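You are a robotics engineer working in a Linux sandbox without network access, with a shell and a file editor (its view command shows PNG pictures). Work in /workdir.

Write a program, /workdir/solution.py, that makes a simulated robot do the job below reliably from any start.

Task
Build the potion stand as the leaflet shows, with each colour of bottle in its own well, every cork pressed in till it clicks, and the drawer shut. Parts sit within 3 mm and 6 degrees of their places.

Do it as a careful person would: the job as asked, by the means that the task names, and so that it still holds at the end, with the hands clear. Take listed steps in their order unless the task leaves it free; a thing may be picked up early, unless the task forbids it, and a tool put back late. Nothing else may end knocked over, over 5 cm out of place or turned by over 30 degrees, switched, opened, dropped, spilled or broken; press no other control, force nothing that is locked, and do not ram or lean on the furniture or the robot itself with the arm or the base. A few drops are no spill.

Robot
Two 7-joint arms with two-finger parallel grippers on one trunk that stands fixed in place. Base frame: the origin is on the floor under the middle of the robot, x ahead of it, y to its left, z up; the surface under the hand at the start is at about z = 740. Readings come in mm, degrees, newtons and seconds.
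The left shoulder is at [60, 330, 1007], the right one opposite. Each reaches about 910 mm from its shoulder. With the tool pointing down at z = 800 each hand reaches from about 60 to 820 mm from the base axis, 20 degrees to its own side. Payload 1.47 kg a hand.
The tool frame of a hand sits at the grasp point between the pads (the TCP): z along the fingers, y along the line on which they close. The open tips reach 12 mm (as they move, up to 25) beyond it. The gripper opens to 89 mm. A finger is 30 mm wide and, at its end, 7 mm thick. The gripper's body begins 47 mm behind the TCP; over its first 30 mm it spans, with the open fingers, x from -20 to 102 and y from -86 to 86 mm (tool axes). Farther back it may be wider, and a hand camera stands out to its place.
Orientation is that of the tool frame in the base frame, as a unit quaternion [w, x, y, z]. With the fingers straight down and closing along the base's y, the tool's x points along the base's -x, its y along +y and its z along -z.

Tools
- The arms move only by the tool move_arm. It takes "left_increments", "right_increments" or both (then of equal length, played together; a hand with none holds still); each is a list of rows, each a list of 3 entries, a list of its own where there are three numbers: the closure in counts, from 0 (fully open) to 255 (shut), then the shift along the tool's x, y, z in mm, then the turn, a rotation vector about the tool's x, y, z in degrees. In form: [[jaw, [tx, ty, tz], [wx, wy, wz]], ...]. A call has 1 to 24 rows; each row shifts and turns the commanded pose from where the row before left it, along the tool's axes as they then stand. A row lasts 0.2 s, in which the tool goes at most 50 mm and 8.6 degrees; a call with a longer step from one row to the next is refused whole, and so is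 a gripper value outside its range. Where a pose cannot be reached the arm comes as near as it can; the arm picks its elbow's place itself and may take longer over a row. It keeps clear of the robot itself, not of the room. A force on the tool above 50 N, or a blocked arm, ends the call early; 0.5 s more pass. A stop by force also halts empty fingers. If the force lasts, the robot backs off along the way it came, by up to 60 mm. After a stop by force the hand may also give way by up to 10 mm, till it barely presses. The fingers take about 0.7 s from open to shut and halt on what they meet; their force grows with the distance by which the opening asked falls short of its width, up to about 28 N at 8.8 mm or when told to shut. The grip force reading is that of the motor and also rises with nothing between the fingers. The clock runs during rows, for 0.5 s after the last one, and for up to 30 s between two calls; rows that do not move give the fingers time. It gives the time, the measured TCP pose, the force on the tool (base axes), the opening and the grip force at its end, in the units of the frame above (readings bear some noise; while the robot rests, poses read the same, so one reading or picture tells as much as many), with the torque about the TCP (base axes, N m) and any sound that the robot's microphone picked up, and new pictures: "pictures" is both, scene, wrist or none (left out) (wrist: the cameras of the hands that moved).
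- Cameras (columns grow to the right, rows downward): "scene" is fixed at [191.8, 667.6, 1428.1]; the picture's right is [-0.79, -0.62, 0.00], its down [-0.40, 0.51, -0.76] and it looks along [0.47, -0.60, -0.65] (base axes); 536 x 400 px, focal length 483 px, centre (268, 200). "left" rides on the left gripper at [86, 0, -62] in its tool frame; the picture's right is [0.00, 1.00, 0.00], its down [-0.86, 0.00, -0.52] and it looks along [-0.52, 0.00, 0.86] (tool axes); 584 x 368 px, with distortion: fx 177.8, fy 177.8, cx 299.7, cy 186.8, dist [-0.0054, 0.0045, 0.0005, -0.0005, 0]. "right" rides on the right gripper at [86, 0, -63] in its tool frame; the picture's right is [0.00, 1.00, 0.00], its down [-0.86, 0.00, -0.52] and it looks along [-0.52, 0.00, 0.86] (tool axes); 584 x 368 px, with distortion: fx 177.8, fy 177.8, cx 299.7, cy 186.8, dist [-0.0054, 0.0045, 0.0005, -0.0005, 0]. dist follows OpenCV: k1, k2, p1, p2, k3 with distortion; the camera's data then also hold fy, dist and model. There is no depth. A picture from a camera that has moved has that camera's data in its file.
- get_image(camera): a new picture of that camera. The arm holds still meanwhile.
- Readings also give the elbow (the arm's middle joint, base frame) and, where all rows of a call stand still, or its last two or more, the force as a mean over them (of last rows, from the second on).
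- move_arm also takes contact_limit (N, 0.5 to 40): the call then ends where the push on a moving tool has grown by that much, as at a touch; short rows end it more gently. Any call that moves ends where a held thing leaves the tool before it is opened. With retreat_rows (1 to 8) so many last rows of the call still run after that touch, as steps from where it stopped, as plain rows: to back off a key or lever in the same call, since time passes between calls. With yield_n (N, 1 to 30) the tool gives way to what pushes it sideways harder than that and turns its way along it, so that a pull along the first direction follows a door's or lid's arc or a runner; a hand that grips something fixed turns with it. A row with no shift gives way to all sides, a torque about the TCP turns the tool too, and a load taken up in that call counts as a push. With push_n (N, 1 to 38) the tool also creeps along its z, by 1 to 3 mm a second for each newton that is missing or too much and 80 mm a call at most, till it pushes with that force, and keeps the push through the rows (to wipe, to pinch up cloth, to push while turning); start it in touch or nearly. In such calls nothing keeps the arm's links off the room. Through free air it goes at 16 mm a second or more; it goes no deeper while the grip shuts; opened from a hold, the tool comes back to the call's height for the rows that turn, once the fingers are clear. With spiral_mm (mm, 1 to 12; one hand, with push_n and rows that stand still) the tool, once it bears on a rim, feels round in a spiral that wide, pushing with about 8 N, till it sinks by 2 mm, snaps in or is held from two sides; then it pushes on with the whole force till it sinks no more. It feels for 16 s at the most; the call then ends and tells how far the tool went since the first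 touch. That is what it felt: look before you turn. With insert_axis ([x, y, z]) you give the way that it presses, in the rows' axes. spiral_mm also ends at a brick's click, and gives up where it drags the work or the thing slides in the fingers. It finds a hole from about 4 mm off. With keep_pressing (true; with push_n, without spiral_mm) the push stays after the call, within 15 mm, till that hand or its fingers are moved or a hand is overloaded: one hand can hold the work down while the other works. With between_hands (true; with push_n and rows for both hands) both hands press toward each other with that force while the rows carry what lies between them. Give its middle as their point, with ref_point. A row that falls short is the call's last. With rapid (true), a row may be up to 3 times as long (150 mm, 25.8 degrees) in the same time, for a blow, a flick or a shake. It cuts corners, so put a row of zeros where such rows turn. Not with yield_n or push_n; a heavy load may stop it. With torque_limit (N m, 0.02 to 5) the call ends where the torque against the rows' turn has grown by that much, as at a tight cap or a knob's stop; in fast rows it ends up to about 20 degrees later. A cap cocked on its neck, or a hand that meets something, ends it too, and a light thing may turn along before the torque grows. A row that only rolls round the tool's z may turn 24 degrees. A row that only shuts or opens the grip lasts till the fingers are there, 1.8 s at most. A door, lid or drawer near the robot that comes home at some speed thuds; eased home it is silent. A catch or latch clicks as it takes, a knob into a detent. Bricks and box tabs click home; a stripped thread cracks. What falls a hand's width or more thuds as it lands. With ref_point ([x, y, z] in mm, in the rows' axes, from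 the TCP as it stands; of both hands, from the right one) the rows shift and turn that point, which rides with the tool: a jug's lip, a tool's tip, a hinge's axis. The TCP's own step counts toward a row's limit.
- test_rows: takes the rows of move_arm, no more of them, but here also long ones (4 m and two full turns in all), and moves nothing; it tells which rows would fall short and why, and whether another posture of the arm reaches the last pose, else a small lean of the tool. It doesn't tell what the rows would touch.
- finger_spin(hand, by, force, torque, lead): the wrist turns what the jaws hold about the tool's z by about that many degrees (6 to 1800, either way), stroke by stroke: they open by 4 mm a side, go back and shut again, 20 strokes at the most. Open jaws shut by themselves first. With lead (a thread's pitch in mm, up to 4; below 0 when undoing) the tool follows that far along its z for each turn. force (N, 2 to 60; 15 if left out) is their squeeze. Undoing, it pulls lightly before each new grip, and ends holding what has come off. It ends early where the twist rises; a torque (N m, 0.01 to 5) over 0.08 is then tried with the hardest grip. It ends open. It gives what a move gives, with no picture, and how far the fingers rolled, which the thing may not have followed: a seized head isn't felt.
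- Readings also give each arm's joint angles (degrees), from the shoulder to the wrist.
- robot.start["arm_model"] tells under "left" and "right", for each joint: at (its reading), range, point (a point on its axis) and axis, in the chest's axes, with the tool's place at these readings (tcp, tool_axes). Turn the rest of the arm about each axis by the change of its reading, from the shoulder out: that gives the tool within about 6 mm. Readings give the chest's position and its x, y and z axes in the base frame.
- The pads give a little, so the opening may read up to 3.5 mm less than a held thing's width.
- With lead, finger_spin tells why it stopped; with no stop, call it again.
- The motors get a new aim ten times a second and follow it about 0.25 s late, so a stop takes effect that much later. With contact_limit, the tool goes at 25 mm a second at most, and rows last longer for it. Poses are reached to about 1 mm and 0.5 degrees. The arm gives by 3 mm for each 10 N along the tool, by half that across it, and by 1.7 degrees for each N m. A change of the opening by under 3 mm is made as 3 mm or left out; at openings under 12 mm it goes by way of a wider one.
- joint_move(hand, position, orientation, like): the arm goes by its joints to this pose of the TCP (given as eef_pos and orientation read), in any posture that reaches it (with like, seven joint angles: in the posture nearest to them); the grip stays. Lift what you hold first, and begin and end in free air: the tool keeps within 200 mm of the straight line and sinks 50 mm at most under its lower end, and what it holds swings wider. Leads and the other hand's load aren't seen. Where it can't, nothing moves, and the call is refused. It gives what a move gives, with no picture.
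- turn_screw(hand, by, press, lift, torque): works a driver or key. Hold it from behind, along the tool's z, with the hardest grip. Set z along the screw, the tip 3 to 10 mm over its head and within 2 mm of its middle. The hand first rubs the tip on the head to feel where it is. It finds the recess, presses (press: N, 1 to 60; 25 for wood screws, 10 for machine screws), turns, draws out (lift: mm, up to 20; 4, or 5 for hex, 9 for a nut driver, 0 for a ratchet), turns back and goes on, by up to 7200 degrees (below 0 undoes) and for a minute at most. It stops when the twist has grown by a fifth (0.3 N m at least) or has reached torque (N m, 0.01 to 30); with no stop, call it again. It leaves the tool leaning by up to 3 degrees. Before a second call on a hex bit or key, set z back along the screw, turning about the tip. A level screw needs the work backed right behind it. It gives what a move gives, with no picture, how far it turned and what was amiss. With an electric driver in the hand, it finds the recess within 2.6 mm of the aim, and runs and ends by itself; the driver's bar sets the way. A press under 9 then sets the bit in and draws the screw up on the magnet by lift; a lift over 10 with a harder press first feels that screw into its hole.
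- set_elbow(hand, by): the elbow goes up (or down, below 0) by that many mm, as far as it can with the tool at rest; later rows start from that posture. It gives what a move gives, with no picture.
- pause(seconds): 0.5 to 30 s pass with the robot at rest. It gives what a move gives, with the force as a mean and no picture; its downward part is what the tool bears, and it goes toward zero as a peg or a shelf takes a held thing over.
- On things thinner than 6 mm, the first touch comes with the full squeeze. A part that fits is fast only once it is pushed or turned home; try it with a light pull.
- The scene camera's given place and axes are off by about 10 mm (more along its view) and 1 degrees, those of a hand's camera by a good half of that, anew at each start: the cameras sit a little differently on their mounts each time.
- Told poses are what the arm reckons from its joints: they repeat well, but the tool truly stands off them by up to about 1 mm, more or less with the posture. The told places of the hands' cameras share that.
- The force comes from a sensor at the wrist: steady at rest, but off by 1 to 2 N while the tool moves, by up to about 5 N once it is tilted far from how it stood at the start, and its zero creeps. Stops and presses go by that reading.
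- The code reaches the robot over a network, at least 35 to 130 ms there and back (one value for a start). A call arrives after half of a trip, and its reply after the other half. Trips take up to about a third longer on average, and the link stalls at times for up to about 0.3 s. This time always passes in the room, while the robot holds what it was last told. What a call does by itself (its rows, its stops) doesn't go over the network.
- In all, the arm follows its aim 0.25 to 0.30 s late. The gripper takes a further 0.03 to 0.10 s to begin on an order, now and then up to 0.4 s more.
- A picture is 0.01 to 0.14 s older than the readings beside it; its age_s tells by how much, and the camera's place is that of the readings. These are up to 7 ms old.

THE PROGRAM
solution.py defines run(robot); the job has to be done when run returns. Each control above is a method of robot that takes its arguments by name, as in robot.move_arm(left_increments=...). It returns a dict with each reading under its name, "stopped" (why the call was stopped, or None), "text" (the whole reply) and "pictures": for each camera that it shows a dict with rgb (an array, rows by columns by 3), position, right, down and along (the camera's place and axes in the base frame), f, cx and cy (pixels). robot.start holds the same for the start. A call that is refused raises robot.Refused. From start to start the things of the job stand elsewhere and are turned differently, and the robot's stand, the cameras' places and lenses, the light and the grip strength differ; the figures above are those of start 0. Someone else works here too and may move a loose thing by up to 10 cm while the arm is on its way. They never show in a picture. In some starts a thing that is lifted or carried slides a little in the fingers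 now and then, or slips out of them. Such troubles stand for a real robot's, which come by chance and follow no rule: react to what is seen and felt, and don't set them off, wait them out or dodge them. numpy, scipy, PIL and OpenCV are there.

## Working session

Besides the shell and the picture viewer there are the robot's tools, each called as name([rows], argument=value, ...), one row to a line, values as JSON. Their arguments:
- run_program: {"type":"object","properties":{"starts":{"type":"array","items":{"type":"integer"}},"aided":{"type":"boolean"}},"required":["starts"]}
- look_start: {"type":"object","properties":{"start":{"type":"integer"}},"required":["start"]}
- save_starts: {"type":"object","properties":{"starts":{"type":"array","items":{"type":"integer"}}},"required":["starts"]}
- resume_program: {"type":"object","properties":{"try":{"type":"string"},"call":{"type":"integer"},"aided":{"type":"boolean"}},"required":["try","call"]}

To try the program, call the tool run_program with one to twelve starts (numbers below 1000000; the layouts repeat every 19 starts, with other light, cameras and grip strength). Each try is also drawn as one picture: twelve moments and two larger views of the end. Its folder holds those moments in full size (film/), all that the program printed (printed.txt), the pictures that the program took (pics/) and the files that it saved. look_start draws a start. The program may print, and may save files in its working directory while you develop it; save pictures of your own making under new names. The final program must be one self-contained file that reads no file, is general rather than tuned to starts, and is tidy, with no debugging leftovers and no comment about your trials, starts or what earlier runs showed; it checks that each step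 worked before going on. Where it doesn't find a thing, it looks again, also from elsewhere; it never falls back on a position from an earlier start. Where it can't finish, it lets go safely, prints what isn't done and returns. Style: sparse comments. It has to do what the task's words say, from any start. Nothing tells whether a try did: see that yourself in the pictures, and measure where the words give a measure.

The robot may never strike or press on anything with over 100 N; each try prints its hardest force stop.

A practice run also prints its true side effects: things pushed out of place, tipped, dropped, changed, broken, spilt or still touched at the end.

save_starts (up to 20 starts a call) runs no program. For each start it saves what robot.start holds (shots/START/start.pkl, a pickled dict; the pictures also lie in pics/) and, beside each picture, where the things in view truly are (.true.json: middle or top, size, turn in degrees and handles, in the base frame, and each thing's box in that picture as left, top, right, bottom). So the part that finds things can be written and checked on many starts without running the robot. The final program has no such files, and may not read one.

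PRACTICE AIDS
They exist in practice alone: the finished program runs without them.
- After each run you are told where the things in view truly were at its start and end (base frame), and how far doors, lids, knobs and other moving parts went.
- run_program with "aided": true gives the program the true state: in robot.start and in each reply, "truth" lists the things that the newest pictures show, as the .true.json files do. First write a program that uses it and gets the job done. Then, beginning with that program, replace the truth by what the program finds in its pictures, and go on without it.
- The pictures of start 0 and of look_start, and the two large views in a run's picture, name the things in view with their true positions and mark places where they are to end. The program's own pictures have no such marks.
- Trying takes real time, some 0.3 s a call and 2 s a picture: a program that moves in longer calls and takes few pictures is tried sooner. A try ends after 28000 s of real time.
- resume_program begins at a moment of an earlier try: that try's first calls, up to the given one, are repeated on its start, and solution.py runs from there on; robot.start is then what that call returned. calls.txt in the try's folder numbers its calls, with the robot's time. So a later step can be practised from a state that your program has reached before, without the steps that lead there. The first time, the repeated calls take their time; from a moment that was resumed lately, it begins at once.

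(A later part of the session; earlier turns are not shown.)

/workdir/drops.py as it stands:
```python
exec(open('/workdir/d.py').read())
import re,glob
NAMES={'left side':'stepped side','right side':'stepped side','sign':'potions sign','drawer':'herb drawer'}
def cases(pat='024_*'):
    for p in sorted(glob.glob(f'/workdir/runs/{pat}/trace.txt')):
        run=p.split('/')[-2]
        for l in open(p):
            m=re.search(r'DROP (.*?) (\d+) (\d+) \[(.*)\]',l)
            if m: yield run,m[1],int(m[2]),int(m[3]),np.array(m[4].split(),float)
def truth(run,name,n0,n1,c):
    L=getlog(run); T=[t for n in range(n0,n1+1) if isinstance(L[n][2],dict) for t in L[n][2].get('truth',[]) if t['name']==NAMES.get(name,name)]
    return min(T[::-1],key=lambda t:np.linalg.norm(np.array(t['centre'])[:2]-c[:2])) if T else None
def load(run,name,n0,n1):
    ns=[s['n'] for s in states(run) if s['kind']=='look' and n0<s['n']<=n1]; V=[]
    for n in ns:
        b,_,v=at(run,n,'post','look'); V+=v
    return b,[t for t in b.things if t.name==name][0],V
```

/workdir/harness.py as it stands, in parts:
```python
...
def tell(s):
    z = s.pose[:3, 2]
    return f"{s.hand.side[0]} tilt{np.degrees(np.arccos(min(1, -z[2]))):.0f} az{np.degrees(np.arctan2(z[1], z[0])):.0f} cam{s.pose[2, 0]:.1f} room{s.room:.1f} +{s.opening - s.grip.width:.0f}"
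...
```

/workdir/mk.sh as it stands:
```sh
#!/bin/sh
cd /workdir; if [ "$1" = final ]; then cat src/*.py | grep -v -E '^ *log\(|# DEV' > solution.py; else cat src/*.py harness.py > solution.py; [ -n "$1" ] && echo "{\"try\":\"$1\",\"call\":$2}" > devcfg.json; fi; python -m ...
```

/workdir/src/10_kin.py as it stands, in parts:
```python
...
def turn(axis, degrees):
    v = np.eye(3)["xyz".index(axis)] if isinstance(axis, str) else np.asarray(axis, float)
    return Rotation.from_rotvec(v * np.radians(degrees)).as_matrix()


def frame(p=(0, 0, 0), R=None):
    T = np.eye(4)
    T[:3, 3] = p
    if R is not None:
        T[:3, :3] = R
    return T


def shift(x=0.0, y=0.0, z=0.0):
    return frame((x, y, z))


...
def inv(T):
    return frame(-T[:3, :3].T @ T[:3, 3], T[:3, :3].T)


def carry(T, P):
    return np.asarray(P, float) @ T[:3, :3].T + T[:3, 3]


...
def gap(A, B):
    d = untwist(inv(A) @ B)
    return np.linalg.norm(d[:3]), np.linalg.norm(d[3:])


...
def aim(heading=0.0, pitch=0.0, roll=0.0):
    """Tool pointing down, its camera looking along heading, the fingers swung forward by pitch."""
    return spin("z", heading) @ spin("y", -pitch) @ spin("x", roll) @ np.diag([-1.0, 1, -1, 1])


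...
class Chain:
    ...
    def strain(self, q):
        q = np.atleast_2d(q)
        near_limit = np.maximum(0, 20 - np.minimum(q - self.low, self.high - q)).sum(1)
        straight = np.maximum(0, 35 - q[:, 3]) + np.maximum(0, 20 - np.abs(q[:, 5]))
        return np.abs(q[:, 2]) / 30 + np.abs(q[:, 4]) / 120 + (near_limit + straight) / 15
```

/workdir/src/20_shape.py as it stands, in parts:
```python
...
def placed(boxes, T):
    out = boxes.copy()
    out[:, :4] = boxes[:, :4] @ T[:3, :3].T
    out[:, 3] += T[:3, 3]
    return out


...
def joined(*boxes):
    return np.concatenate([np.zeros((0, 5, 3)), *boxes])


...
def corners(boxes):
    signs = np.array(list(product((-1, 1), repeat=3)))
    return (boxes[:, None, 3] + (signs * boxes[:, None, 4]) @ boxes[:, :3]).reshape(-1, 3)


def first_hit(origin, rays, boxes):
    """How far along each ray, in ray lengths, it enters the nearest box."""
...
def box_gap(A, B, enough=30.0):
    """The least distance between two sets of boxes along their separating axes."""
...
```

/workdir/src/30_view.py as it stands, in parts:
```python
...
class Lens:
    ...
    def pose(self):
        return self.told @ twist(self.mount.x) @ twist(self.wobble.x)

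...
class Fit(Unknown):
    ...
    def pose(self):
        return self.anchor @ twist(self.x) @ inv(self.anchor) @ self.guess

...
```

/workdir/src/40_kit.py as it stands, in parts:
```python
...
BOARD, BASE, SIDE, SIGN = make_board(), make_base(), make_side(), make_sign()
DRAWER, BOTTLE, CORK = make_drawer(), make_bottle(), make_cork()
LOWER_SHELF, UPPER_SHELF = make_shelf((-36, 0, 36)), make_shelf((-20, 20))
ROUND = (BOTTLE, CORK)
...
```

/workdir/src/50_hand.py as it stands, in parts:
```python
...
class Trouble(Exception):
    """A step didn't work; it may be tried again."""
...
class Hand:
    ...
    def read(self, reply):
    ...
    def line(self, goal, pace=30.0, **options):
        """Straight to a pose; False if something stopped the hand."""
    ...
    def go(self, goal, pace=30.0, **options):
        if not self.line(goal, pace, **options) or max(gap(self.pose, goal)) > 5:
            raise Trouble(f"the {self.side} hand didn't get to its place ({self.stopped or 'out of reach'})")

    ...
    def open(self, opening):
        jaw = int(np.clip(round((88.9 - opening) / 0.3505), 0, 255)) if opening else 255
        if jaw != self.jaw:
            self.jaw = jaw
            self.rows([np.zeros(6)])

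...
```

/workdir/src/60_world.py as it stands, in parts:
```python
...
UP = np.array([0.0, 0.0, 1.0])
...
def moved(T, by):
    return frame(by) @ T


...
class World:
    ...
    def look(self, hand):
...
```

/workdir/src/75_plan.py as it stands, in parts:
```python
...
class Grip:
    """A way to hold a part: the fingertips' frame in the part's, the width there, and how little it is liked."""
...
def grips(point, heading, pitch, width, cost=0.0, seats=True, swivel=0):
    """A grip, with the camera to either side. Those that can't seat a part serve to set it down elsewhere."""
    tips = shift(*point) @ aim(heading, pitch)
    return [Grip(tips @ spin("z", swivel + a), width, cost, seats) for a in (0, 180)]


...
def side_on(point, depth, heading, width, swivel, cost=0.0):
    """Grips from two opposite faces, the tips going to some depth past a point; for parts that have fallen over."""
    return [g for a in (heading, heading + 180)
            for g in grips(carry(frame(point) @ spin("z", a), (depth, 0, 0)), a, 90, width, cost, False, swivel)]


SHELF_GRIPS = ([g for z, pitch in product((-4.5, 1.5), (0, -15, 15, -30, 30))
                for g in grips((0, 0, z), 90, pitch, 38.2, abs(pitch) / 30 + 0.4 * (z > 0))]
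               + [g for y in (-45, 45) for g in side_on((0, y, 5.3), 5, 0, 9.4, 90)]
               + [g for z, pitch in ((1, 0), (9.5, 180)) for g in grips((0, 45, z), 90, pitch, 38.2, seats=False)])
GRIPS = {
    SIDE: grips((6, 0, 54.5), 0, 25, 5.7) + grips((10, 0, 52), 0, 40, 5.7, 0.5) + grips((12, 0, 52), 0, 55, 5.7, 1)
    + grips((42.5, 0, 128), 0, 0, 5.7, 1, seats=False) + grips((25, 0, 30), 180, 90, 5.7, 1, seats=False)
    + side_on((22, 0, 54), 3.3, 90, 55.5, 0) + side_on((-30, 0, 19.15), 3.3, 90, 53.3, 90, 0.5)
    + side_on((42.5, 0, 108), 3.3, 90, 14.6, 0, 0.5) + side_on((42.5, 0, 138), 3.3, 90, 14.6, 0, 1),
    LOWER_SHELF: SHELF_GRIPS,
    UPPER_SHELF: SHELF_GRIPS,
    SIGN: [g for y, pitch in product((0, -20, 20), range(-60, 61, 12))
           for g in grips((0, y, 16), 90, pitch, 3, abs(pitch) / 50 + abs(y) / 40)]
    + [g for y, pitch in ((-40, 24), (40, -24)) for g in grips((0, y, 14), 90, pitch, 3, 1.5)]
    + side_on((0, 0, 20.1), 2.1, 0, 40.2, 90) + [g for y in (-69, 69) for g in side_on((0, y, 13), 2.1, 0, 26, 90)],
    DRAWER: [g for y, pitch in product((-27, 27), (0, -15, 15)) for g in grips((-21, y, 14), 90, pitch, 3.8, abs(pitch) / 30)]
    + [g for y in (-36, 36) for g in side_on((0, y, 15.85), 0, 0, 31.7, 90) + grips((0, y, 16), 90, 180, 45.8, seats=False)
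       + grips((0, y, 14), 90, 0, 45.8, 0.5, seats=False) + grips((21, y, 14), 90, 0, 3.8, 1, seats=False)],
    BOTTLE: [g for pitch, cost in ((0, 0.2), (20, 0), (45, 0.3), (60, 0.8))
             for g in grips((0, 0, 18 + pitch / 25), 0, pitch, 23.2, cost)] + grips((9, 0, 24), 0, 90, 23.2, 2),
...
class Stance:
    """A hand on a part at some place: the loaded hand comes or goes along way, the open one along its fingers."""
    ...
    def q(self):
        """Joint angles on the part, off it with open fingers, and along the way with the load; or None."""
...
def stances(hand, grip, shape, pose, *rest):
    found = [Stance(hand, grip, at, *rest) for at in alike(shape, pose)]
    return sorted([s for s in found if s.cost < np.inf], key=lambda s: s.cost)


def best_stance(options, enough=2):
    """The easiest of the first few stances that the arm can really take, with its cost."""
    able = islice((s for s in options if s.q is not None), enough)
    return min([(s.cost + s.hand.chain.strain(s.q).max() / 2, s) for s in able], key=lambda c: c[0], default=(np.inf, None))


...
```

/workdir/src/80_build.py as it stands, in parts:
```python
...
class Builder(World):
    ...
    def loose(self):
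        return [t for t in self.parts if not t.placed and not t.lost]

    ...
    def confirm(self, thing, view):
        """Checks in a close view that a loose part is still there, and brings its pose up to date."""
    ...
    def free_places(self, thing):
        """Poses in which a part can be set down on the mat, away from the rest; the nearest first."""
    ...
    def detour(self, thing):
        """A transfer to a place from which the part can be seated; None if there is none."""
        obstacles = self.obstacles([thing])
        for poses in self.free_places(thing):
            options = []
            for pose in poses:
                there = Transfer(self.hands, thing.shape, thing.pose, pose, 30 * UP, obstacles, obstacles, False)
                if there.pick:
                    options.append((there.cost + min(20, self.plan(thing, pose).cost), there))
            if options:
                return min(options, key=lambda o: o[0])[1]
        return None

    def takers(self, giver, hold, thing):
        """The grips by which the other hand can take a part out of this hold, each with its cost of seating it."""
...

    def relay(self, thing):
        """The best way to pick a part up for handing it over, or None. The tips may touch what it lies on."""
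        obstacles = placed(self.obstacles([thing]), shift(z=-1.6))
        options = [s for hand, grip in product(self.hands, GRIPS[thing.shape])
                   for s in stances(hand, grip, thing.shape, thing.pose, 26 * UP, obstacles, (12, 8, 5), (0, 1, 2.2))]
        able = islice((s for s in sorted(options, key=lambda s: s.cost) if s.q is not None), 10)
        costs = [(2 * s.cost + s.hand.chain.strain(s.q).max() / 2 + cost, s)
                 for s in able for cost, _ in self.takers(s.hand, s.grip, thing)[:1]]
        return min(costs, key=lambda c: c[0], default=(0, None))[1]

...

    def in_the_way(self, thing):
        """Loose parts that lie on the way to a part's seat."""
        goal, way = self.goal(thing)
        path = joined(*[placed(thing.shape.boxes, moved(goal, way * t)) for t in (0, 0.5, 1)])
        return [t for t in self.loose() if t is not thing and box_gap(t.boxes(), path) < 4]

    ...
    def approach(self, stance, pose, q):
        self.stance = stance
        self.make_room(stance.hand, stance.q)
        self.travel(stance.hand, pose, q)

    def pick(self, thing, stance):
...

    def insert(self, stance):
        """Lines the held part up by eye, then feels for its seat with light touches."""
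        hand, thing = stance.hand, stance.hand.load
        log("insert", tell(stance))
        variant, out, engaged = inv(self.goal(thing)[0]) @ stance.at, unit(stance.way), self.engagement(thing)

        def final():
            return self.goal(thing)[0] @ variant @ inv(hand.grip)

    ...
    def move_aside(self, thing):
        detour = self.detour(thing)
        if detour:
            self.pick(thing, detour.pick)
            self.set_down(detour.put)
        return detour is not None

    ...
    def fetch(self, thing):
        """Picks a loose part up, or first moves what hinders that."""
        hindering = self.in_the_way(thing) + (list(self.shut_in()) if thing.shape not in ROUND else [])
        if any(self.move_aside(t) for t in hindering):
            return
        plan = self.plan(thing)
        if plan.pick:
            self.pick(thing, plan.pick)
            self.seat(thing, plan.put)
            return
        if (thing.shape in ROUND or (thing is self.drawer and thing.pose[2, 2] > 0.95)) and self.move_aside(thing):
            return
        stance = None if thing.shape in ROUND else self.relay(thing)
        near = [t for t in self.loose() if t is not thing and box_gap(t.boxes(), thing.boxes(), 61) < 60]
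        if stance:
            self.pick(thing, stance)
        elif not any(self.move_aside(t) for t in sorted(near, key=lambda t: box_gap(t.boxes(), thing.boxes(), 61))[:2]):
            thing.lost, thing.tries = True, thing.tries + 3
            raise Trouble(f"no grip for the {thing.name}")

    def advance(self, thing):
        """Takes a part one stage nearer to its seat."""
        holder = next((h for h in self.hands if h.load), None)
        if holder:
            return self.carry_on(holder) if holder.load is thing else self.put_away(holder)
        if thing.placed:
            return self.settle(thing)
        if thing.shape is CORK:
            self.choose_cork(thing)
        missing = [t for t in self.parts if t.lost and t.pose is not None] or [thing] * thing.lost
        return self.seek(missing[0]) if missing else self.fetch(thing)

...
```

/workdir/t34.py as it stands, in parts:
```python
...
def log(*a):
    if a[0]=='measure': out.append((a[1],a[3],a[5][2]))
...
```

```bash
cd /workdir && python - <<'E'
def sub(f,a,b):
    s=open(f).read(); assert s.count(a)==1,(f,a,s.count(a)); open(f,'w').write(s.replace(a,b))
def cut(f,a,b,new):
    s=open(f).read(); i=s.index(a); j=s.index(b,i) if b else len(s); open(f,'w').write(s[:i]+new+s[j:])
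f='src/75_plan.py'
cut(f,'SHELF_GRIPS = ','    DRAWER: [g for y, pitch','''SHELF_GRIPS = ([g for z, pitch in product((-4.5, 1.5), (0, -15, 15, -30, 30))
                for g in grips((0, 0, z), 90, pitch, 38.2, abs(pitch) / 30 + 0.4 * (z > 0))]
               + [g for y, pitch in ((0, 0), (22, 0), (22, 15)) for g in grips((0, y, 3), 90, pitch, 38.2, 2)]
               + [g for y in (-45, 45) for g in side_on((0, y, 5.3), 5, 0, 9.4, 90)]
               + [g for y, (z, pitch) in product((25, 45, 62), ((1, 0), (9.5, 180)))
                  for g in grips((0, y, z), 90, pitch, 38.2, abs(y - 45) / 40, seats=False)])
GRIPS = {
    SIDE: [g for x, z, pitch, cost in ((6, 54.5, 25, 0), (10, 52, 40, 0.5), (12, 52, 55, 1), (-20, 19, 50, 3))
           for g in grips((x, 0, z), 0, pitch, 5.7, cost)] + grips((42.5, 0, 128), 0, 0, 5.7, 1, seats=False)
    + side_on((22, 0, 54), 3.3, 90, 55.5, 0) + side_on((-30, 0, 19.15), 3.3, 90, 53.3, 90, 0.5)
    + side_on((42.5, 0, 108), 3.3, 90, 14.6, 0) + side_on((42.5, 0, 135), 3.3, 90, 14.6, 0, 1),
    LOWER_SHELF: SHELF_GRIPS,
    UPPER_SHELF: SHELF_GRIPS,
    SIGN: [g for y, pitch in product((0, -20, 20), range(-60, 61, 12))
           for g in grips((0, y, 16), 90, pitch, 3, abs(pitch) / 50 + abs(y) / 40)]
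    + [g for y, pitch in ((-40, 24), (40, -24)) for g in grips((0, y, 14), 90, pitch, 3, 1.5)]
    + [g for k, (y, width) in product((-1, 1), ((8, 40.2), (22, 40), (36, 38.1), (69, 26)))
       for g in side_on((0, k * y, width / 2), 2.1, 0, width, 90)],
''')
f='src/80_build.py'
cut(f,'    def relay(self','    def in_the_way','''    def picks(self, thing, obstacles):
        """Yields the stances in which a hand can take a loose part, the best first."""
        options = [s for hand, grip in product(self.hands, GRIPS[thing.shape])
                   for s in stances(hand, grip, thing.shape, thing.pose, 26 * UP, obstacles, (16, 9, 5), (0, 1, 2.2))[:3]]
        return (s for s in sorted(options, key=lambda s: s.cost) if s.q is not None)

    def relay(self, thing):
        """The best way to pick a part up for handing it over, or None. The tips may touch what it lies on."""
        costs = [(2 * s.cost + s.hand.chain.strain(s.q).max() / 2 + cost, s)
                 for s in islice(self.picks(thing, placed(self.obstacles([thing]), shift(z=-1.6))), 12)
                 for cost, _ in self.takers(s.hand, s.grip, thing)[:1]]
        return min(costs, key=lambda c: c[0], default=(0, None))[1]

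    def shut_in(self):
        """Bottles and corks near the stand that no hand could take once it is built."""
        built = joined(*[placed(t.shape.boxes, self.base.pose @ t.seat) for t in self.parts if t.shape is not CORK])
        return [t for t in self.loose() if t.shape in ROUND and gap(t.pose, self.base.pose)[0] < 170
                and not any(self.picks(t, joined(self.obstacles(self.loose()), built)))]

''')
sub(f,'(list(self.shut_in()) if thing.shape not in ROUND else [])','(self.shut_in() if thing.shape not in ROUND else [])')
sub(f,'''        for poses in self.free_places(thing):
            options = []''','''        for poses in self.free_places(thing) if any(self.picks(thing, obstacles)) else ():
            options = []''')
sub(f,'''    def insert(self, stance):''','''    def drag(self, thing):
        """Draws a part that no grip reaches toward free room, under the shut fingertips; says if there was a way."""
        boxes, solids, obstacles = thing.boxes(), self.solids([thing]), self.obstacles([thing])
        above = corners(boxes).mean(0) + 200 * UP
        top = above - min(200, first_hit(above, -UP[None], boxes)[0]) * UP

        def room(way):
            gaps = [box_gap(placed(boxes, frame(way * t)), solids) for t in (0.15, 0.4, 0.7, 1)]
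            return gaps[-1] + 3 * min(0, *gaps) + min(0, carry(inv(self.board.pose), top + way)[0] + 170)

        for way in sorted([turn("z", a) @ (45, 0, 0) for a in range(0, 360, 15)], key=room, reverse=True)[:6]:
            options = [Stance(hand, Grip(aim(a, pitch), 0, pitch / 10, False), frame(top), way, obstacles, [2])
                       for hand, a, pitch in product(self.hands, range(0, 360, 30), (0, 25))]
            _, stance = best_stance(sorted([s for s in options if s.cost < np.inf], key=lambda s: s.cost))
            if stance and room(way) > 0:
                hand = stance.hand
                log("drag", thing.name, tell(stance), top, way, room(way))
                hand.open(0)
                self.approach(stance, stance.off, stance.q[1])
                self.confirm(thing, self.look(hand))
                thing.lost = True
                if not hand.line(moved(stance.pose, -5 * UP), 3, contact_limit=2):
                    hand.line(moved(hand.aimed, -2.3 * UP))
                    hand.line(moved(hand.aimed, way), 3, contact_limit=10)
                hand.go(hand.aimed @ shift(z=-45))
                return True
        return False

    def insert(self, stance):''')
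cut(f,'        stance = None if thing.shape in ROUND else self.relay','    def advance','''        stance = None if thing.shape in ROUND else self.relay(thing)
        if stance:
            self.pick(thing, stance)
        elif (thing.shape is BOTTLE and thing.pose[2, 2] > 0.9) or not self.drag(thing):
            near = sorted([(box_gap(t.boxes(), thing.boxes(), 60), t) for t in self.loose() if t is not thing], key=lambda n: n[0])
            if not any(self.move_aside(t) for distance, t in near[:2] if distance < 60):
                thing.lost, thing.tries = True, thing.tries + 3
                raise Trouble(f"no grip for the {thing.name}")

''')
E
./mk.sh; export OMP_NUM_THREADS=1 OPENBLAS_NUM_THREADS=1; (timeout 570 python t45.py 1 2 4 6 12 20 > o1.txt 2>&1 &  timeout 570 python t45.py 21 24 31 33 37 > o2.txt 2>&1; wait); cat o1.txt o2.txt; ls runs/*/stock.pkl | wc -l; ls -d runs/0[12]*
```

```text
1 sign tilt90 4s pick r tilt0 az-131 cam-0.0 room2.4 +16 w38.1 | 1.2 give r tilt22 az90  take l tilt69 az-10 w3 z926 SEAT
2 three-wel tilt4 0s direct l tilt5 az-75 cam0.1 room4.5 +16
4 right sid tilt86 1s pick r tilt4 az-93 cam0.1 room3.1 +16 w14.6 | 2.6 give r tilt25 az105 take l tilt66 az-91 w5.7 z912 SEAT
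6 sign tilt90 3s pick r tilt4 az180 cam-0.0 room1.4 +16 w38.1 | 1.6 give r tilt22 az90  take l tilt69 az-10 w3 z1015 SEAT
12 sign tilt64 0s no relay
20 two-well  tilt7 0s direct r tilt7 az91 cam-0.1 room5.1 +16
21 left side tilt82 1s pick l tilt8 az-104 cam0.1 room8.0 +16 w14.6 | 2.7 give l tilt34 az-11 take r tilt74 az133 w5.7 z953 SEAT
24 sign tilt103 3s pick r tilt12 az-8 cam0.1 room4.8 +16 w26 | 1.8 give r tilt73 az108 take l tilt17 az-74 w3 z912 SEAT
31 two-well  tilt15 4s pick r tilt80 az-14 cam-0.2 room2.7 +5 w9.4 | 1.6 give r tilt33 az119 take l tilt78 az-13 w38.2 z947 SEAT
33 right sid tilt59 1s pick r tilt38 az14 cam-0.5 room8.0 +16 w14.6 | 2.6 give r tilt68 az108 take l tilt23 az-65 w5.7 z903 SEAT
37 left side tilt100 1s pick l tilt10 az-90 cam-0.2 room6.2 +16 w14.6 | 2.7 give l tilt70 az-13 take r tilt42 az115 w5.7 z967 SEAT
4
runs/010_start5
runs/011_start5
runs/012_start5
runs/013_start4
runs/013_start9
runs/014_start9
runs/015_start9
runs/016_start1
runs/016_start4
runs/017_start1
runs/017_start2
runs/017_start3
runs/017_start4
runs/018_start2
runs/018_start4
runs/019_start10
runs/019_start2
runs/019_start6
runs/020_start0
runs/020_start2
runs/020_start3
runs/020_start5
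runs/020_start7
runs/020_start8
runs/021_start3
runs/022_start3
runs/023_start3
runs/024_start1
runs/024_start11
runs/024_start12
runs/024_start13
runs/024_start14
runs/024_start15
runs/024_start16
runs/024_start17
runs/024_start18
runs/024_start9
```

```bash
cd /workdir && ls && wc -l src/*.py && cat mk.sh
```

```text
__pycache__
ba.py
cal4.pkl
cal8.pkl
calls.py
d.py
dev.py
devcfg.json
dims.pkl
drops.py
f1.py
f2.py
f3.py
f4.py
f5.py
harness.py
jm.pkl
jm2.pkl
kitp.py
lib0.py
mk.sh
mont.py
o1.txt
o2.txt
off.py
pics
raw.py
runs
shots
show.py
solution.py
src
start0
starts.pkl
t1.py
t10.py
t11.py
t12.py
t13.py
t14.py
t15.py
t16.py
t17.py
t18.py
t19.py
t2.py
t20.py
t21.py
t22.py
t23.py
t24.py
t25.py
t26.py
t27.py
t3.py
t30.py
t31.py
t32.py
t33.py
t34.py
t35.py
t36.py
t4.py
t40.py
t41.py
t42.py
t43.py
t44.py
t45.py
t46.py
t47.py
t5.py
t6.py
t7.py
t8.py
t9.py
tr.sh
v
x0.py
   141 src/10_kin.py
   139 src/20_shape.py
   228 src/30_view.py
   142 src/40_kit.py
   146 src/50_hand.py
   240 src/60_world.py
   180 src/70_find.py
   124 src/72_hunt.py
   159 src/75_plan.py
   642 src/80_build.py
  2141 total
#!/bin/sh
cd /workdir; if [ "$1" = final ]; then cat src/*.py | grep -v -E '^ *log\(|# DEV' > solution.py; else cat src/*.py harness.py > solution.py; [ -n "$1" ] && echo "{\"try\":\"$1\",\"call\":$2}" > devcfg.json; fi; python -m py_compile solution.py
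```

```bash
cd /workdir && cat src/10_kin.py src/20_shape.py
```

```text
from contextlib import suppress
from functools import cache, cached_property
from itertools import islice, product

import cv2
import numpy as np
from scipy.spatial.transform import Rotation


# ---------------------------------------------------------------- frames

def turn(axis, degrees):
    v = np.eye(3)["xyz".index(axis)] if isinstance(axis, str) else np.asarray(axis, float)
    return Rotation.from_rotvec(v * np.radians(degrees)).as_matrix()


def frame(p=(0, 0, 0), R=None):
    T = np.eye(4)
    T[:3, 3] = p
    if R is not None:
        T[:3, :3] = R
    return T


def shift(x=0.0, y=0.0, z=0.0):
    return frame((x, y, z))


def spin(axis, degrees):
    return frame(R=turn(axis, degrees))


def inv(T):
    return frame(-T[:3, :3].T @ T[:3, 3], T[:3, :3].T)


def carry(T, P):
    return np.asarray(P, float) @ T[:3, :3].T + T[:3, 3]


def twist(x):
    return frame(x[:3], Rotation.from_rotvec(np.radians(x[3:6])).as_matrix())


def untwist(T):
    return np.r_[T[:3, 3], np.degrees(Rotation.from_matrix(T[:3, :3]).as_rotvec())]


def gap(A, B):
    d = untwist(inv(A) @ B)
    return np.linalg.norm(d[:3]), np.linalg.norm(d[3:])


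def blend(A, B, t):
    return A @ twist(untwist(inv(A) @ B) * t)


def unit(v):
    v = np.asarray(v, float)
    return v / np.maximum(np.linalg.norm(v, axis=-1, keepdims=True), 1e-9)


def yaw_of(T):
    return np.degrees(np.arctan2(T[1, 0], T[0, 0]))


def aim(heading=0.0, pitch=0.0, roll=0.0):
    """Tool pointing down, its camera looking along heading, the fingers swung forward by pitch."""
    return spin("z", heading) @ spin("y", -pitch) @ spin("x", roll) @ np.diag([-1.0, 1, -1, 1])


# ---------------------------------------------------------------- arm kinematics

class Chain:
    def __init__(self, start, side):
        m = start["arm_model"][side]
        chest = frame(start["chest position"], np.array(start["chest axes"]).T)
        self.zero = np.array(m["at"])
        self.low, self.high = np.array(m["range"]).T
        self.points = carry(chest, m["point"])
        self.axes = unit(np.array(m["axis"]) @ chest[:3, :3].T)
        self.tool = chest @ frame(m["tcp"], Rotation.from_matrix(np.array(m["tool_axes"]).T).as_matrix())
        self.cross = [np.cross(np.eye(3), a) for a in self.axes]

    def forward(self, q):
        """Tool poses, joint points and joint axes for rows of joint angles."""
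        angle = np.radians(np.atleast_2d(q) - self.zero)[..., None, None]
        R, p = np.eye(3)[None], np.zeros((len(angle), 3))
        points, axes = np.empty((2, len(angle), 7, 3))
        for j, K in enumerate(self.cross):
            points[:, j], axes[:, j] = R @ self.points[j] + p, R @ self.axes[j]
            R = R @ (np.eye(3) + np.sin(angle[:, j]) * K + (1 - np.cos(angle[:, j])) * (K @ K))
            p = points[:, j] - R @ self.points[j]
        T = np.tile(np.eye(4), (len(angle), 1, 1))
        T[:, :3, :3], T[:, :3, 3] = R @ self.tool[:3, :3], R @ self.tool[:3, 3] + p
        return T, points, axes

    def solve(self, goal, q, rounds=40, upright=0.0, margin=6.0):
        """Damped least squares from the seeds q; upright draws the elbow to the top."""
        q = np.array(np.atleast_2d(q), float)
        goal = np.broadcast_to(goal, (len(q), 4, 4))
        low, high = self.low + margin, self.high - margin
        for k in range(rounds + 1):
            T, points, axes = self.forward(q)
            spun = Rotation.from_matrix(goal[:, :3, :3] @ T[:, :3, :3].transpose(0, 2, 1)).as_rotvec()
            e = np.c_[(goal[:, :3, 3] - T[:, :3, 3]) / 300, spun]
            miss = np.linalg.norm(e, axis=1)
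            if k == rounds or (not upright and miss.max() < 1e-3):
                return q, miss < 4e-3
            J = np.concatenate([np.cross(axes, T[:, None, :3, 3] - points) / 300, axes], 2)
            e *= np.minimum(1, 0.5 / np.maximum(miss, 1e-9))[:, None]
            want = np.zeros_like(q)
            if k < rounds - 6:
                want[:, 2] = -upright * np.radians(q[:, 2])
            for _ in range(2):
                rest = e - np.einsum("nji,nj->ni", J, want)
                normal = J.transpose(0, 2, 1) @ J + (1e-4 + 0.02 * np.minimum(miss, 0.5))[:, None, None] * np.eye(6)
                step = want + (J @ np.linalg.solve(normal, rest[..., None]))[..., 0]
                stuck = ((q <= low) & (step < 0)) | ((q >= high) & (step > 0))
                if not stuck.any():
                    break
                J, want = J * ~stuck[..., None], want * ~stuck
            q = np.clip(q + np.degrees(step), low, high)

    def postures(self, goal):
        """Joint angles that reach goal, the most natural first."""
        d = goal[:3, 3] - 200 * goal[:3, 2] - self.points[0]
        bearing = np.degrees(np.arctan2(d[1], d[0])) * self.axes[0, 2]
        seeds = [[bearing, 5, 0, 100, j5, j6, j7] for j7 in (-150, -50, 50, 150)
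                 for j5, j6 in ((0, 80), (70, 70), (-70, 70), (0, -40))]
        q, ok = self.solve(goal, seeds, upright=0.5)
        q = q[ok]
        q = q[np.argsort(self.strain(q))]
        keep = [i for i in range(len(q)) if i == 0 or np.abs(q[:i] - q[i]).max(1).min() > 15]
        return q[keep]

    def strain(self, q):
        q = np.atleast_2d(q)
        near_limit = np.maximum(0, 20 - np.minimum(q - self.low, self.high - q)).sum(1)
        straight = np.maximum(0, 35 - q[:, 3]) + np.maximum(0, 20 - np.abs(q[:, 5]))
        return np.abs(q[:, 2]) / 30 + np.abs(q[:, 4]) / 120 + (near_limit + straight) / 15


# ---------------------------------------------------------------- solids

def box(x, y, z, T=np.eye(4)):
    """One oriented box as rows: three axes, the centre, the half sizes."""
    low, high = np.sort([x, y, z], axis=1).T
    return placed(np.vstack([np.eye(3), (low + high) / 2, (high - low) / 2])[None], T)


def placed(boxes, T):
    out = boxes.copy()
    out[:, :4] = boxes[:, :4] @ T[:3, :3].T
    out[:, 3] += T[:3, 3]
    return out


def grown(boxes, by):
    out = boxes.copy()
    out[:, 4] = np.maximum(out[:, 4] + by, 0.05)
    return out


def joined(*boxes):
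    return np.concatenate([np.zeros((0, 5, 3)), *boxes])


def drum(r, z, T=np.eye(4)):
    return joined(*[box((-r, r), (-0.41 * r, 0.41 * r), z, T @ spin("z", a)) for a in (0, 45, 90, 135)])


def corners(boxes):
    signs = np.array(list(product((-1, 1), repeat=3)))
    return (boxes[:, None, 3] + (signs * boxes[:, None, 4]) @ boxes[:, :3]).reshape(-1, 3)


def first_hit(origin, rays, boxes):
    """How far along each ray, in ray lengths, it enters the nearest box."""
    if not len(boxes):
        return np.full(len(rays), np.inf)
    if len(rays) > 2000:
        return np.concatenate([first_hit(origin, rays[i:i + 2000], boxes) for i in range(0, len(rays), 2000)])
    o = np.einsum("mij,mj->im", boxes[:, :3], origin - boxes[:, 3])
    near, far = 0.0, np.inf
    for k in range(3):
        d = 1 / (rays @ boxes[:, k].T + 1e-12)
        middle, half = -o[k] * d, boxes[:, 4, k] * np.abs(d)
        near, far = np.maximum(near, middle - half), np.minimum(far, middle + half)
    return np.where(near < far, near, np.inf).min(1)


def point_gaps(P, boxes):
    d = np.abs(np.einsum("mij,nmj->nmi", boxes[:, :3], P[:, None] - boxes[:, 3])) - boxes[:, 4]
    return np.linalg.norm(np.maximum(d, 0), axis=2) + np.minimum(d.max(2), 0)


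def box_gap(A, B, enough=30.0):
    """The least distance between two sets of boxes along their separating axes."""
    if not len(A) or not len(B):
        return enough
    apart = np.linalg.norm(A[:, None, 3] - B[:, 3], axis=2)
    i, j = np.nonzero(apart - np.linalg.norm(A[:, 4], axis=1)[:, None] - np.linalg.norm(B[:, 4], axis=1) < enough)
    if not len(i):
        return enough
    a, b = A[i], B[j]
    skew = unit(np.cross(a[:, :3, None], b[:, None, :3]).reshape(-1, 9, 3))
    axes = np.concatenate([a[:, :3], b[:, :3], skew], 1)
    reach = sum((np.abs(axes @ s[:, :3].transpose(0, 2, 1)) * s[:, None, 4]).sum(2) for s in (a, b))
    gaps = np.abs(np.einsum("nki,ni->nk", axes, a[:, 3] - b[:, 3])) - reach
    return min(enough, np.where(np.linalg.norm(axes, axis=2) > 0.5, gaps, -1e9).max(1).min())


def rectangle(x, y):
    return [(x[0], y[0]), (x[1], y[0]), (x[1], y[1]), (x[0], y[1])]


def circle(x, y, r, n=24):
    return [(x + r * np.cos(a), y + r * np.sin(a)) for a in np.arange(n) * 2 * np.pi / n]


class Shape:
    """Edge samples for the cameras, and boxes for occlusion and clearance.

    A sample holds a point, its step along the edge and the normals of the two faces that meet there.
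    Its style: drawn as an outline only; brighter than what lies behind; first face brighter than the second.
    """

    def __init__(self, *boxes):
        self.samples, self.styles, self.boxes = np.zeros((0, 4, 3)), np.zeros((0, 3)), joined(*boxes)

    def edge(self, a, b, n1, n2, style=(0, 0, 0), T=np.eye(4), pitch=3.0):
        a, b = np.asarray(a, float), np.asarray(b, float)
        n = max(1, int(np.linalg.norm(b - a) / pitch + 0.3))
        rows = np.array([[a + (b - a) * (i + 0.5) / n, (b - a) / n, n1, n2] for i in range(n)]) @ T[:3, :3].T
        rows[:, 0] += T[:3, 3]
        self.samples = np.concatenate([self.samples, rows])
        self.styles = np.concatenate([self.styles, np.tile(style, (n, 1))])

    def rim(self, outline, z, up=1, style=(0, 0, 0), T=np.eye(4)):
        """A loop of edges round a face; anticlockwise for a solid, clockwise for a hole. With no up it is painted."""
        for a, b in zip(outline, outline[1:] + outline[:1]):
            wall = unit((b[1] - a[1], a[0] - b[0], 0))
            self.edge((*a, z), (*b, z), (0, 0, up) if up else wall, wall, style, T)

    def prism(self, outline, z, style=(0, 0, 0), T=np.eye(4)):
        self.rim(outline, z[0], -1, style, T)
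        self.rim(outline, z[1], 1, style, T)
        for a, b, c in zip(outline[-1:] + outline[:-1], outline, outline[1:] + outline[:1]):
            n1, n2 = unit((b[1] - a[1], a[0] - b[0], 0)), unit((c[1] - b[1], b[0] - c[0], 0))
            if np.cross(n1, n2)[2] > 0.5:
                self.edge((*b, z[0]), (*b, z[1]), n1, n2, (0, style[1], 0), T)

    def lathe(self, profile, marks=(), T=np.eye(4), n=24):
        """A solid of revolution from (radius, height) pairs; marks are painted rings."""
        profile = np.array(profile, float)
        slope = np.diff(profile, axis=0)
        normals = unit(np.c_[slope[:, 1], -slope[:, 0]])
        half = np.pi / n

        def at(rz, a):
            return rz[0] * np.cos(a), rz[0] * np.sin(a), rz[1]

        for a in np.arange(n) * 2 * half:
            for p, q, m in zip(profile, profile[1:], normals):
                if abs(m[0]) > 0.3:
                    self.edge(at(p, a), at(q, a), at(m, a - half), at(m, a + half), (1, 0, 0), T)
            rings = list(zip(profile[1:], normals, normals[1:])) + [(p, (1, 0), (1, 0)) for p in marks]
            for p, m1, m2 in rings:
                smooth = 0.7 < np.dot(m1, m2) < 1
                chord = (p[0] / np.cos(half), p[1])
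                self.edge(at(chord, a - half), at(chord, a + half), at(m1, a), at(m2, a), (smooth, 0, 0), T)


def compound(parts):
    """One rigid shape out of (shape, pose) pairs."""
    s = Shape(*[placed(shape.boxes, T) for shape, T in parts])
    s.samples = np.concatenate([shape.samples @ T[:3, :3].T + np.outer((1, 0, 0, 0), T[:3, 3]) for shape, T in parts])
    s.styles = np.concatenate([shape.styles for shape, _ in parts])
    return s
```

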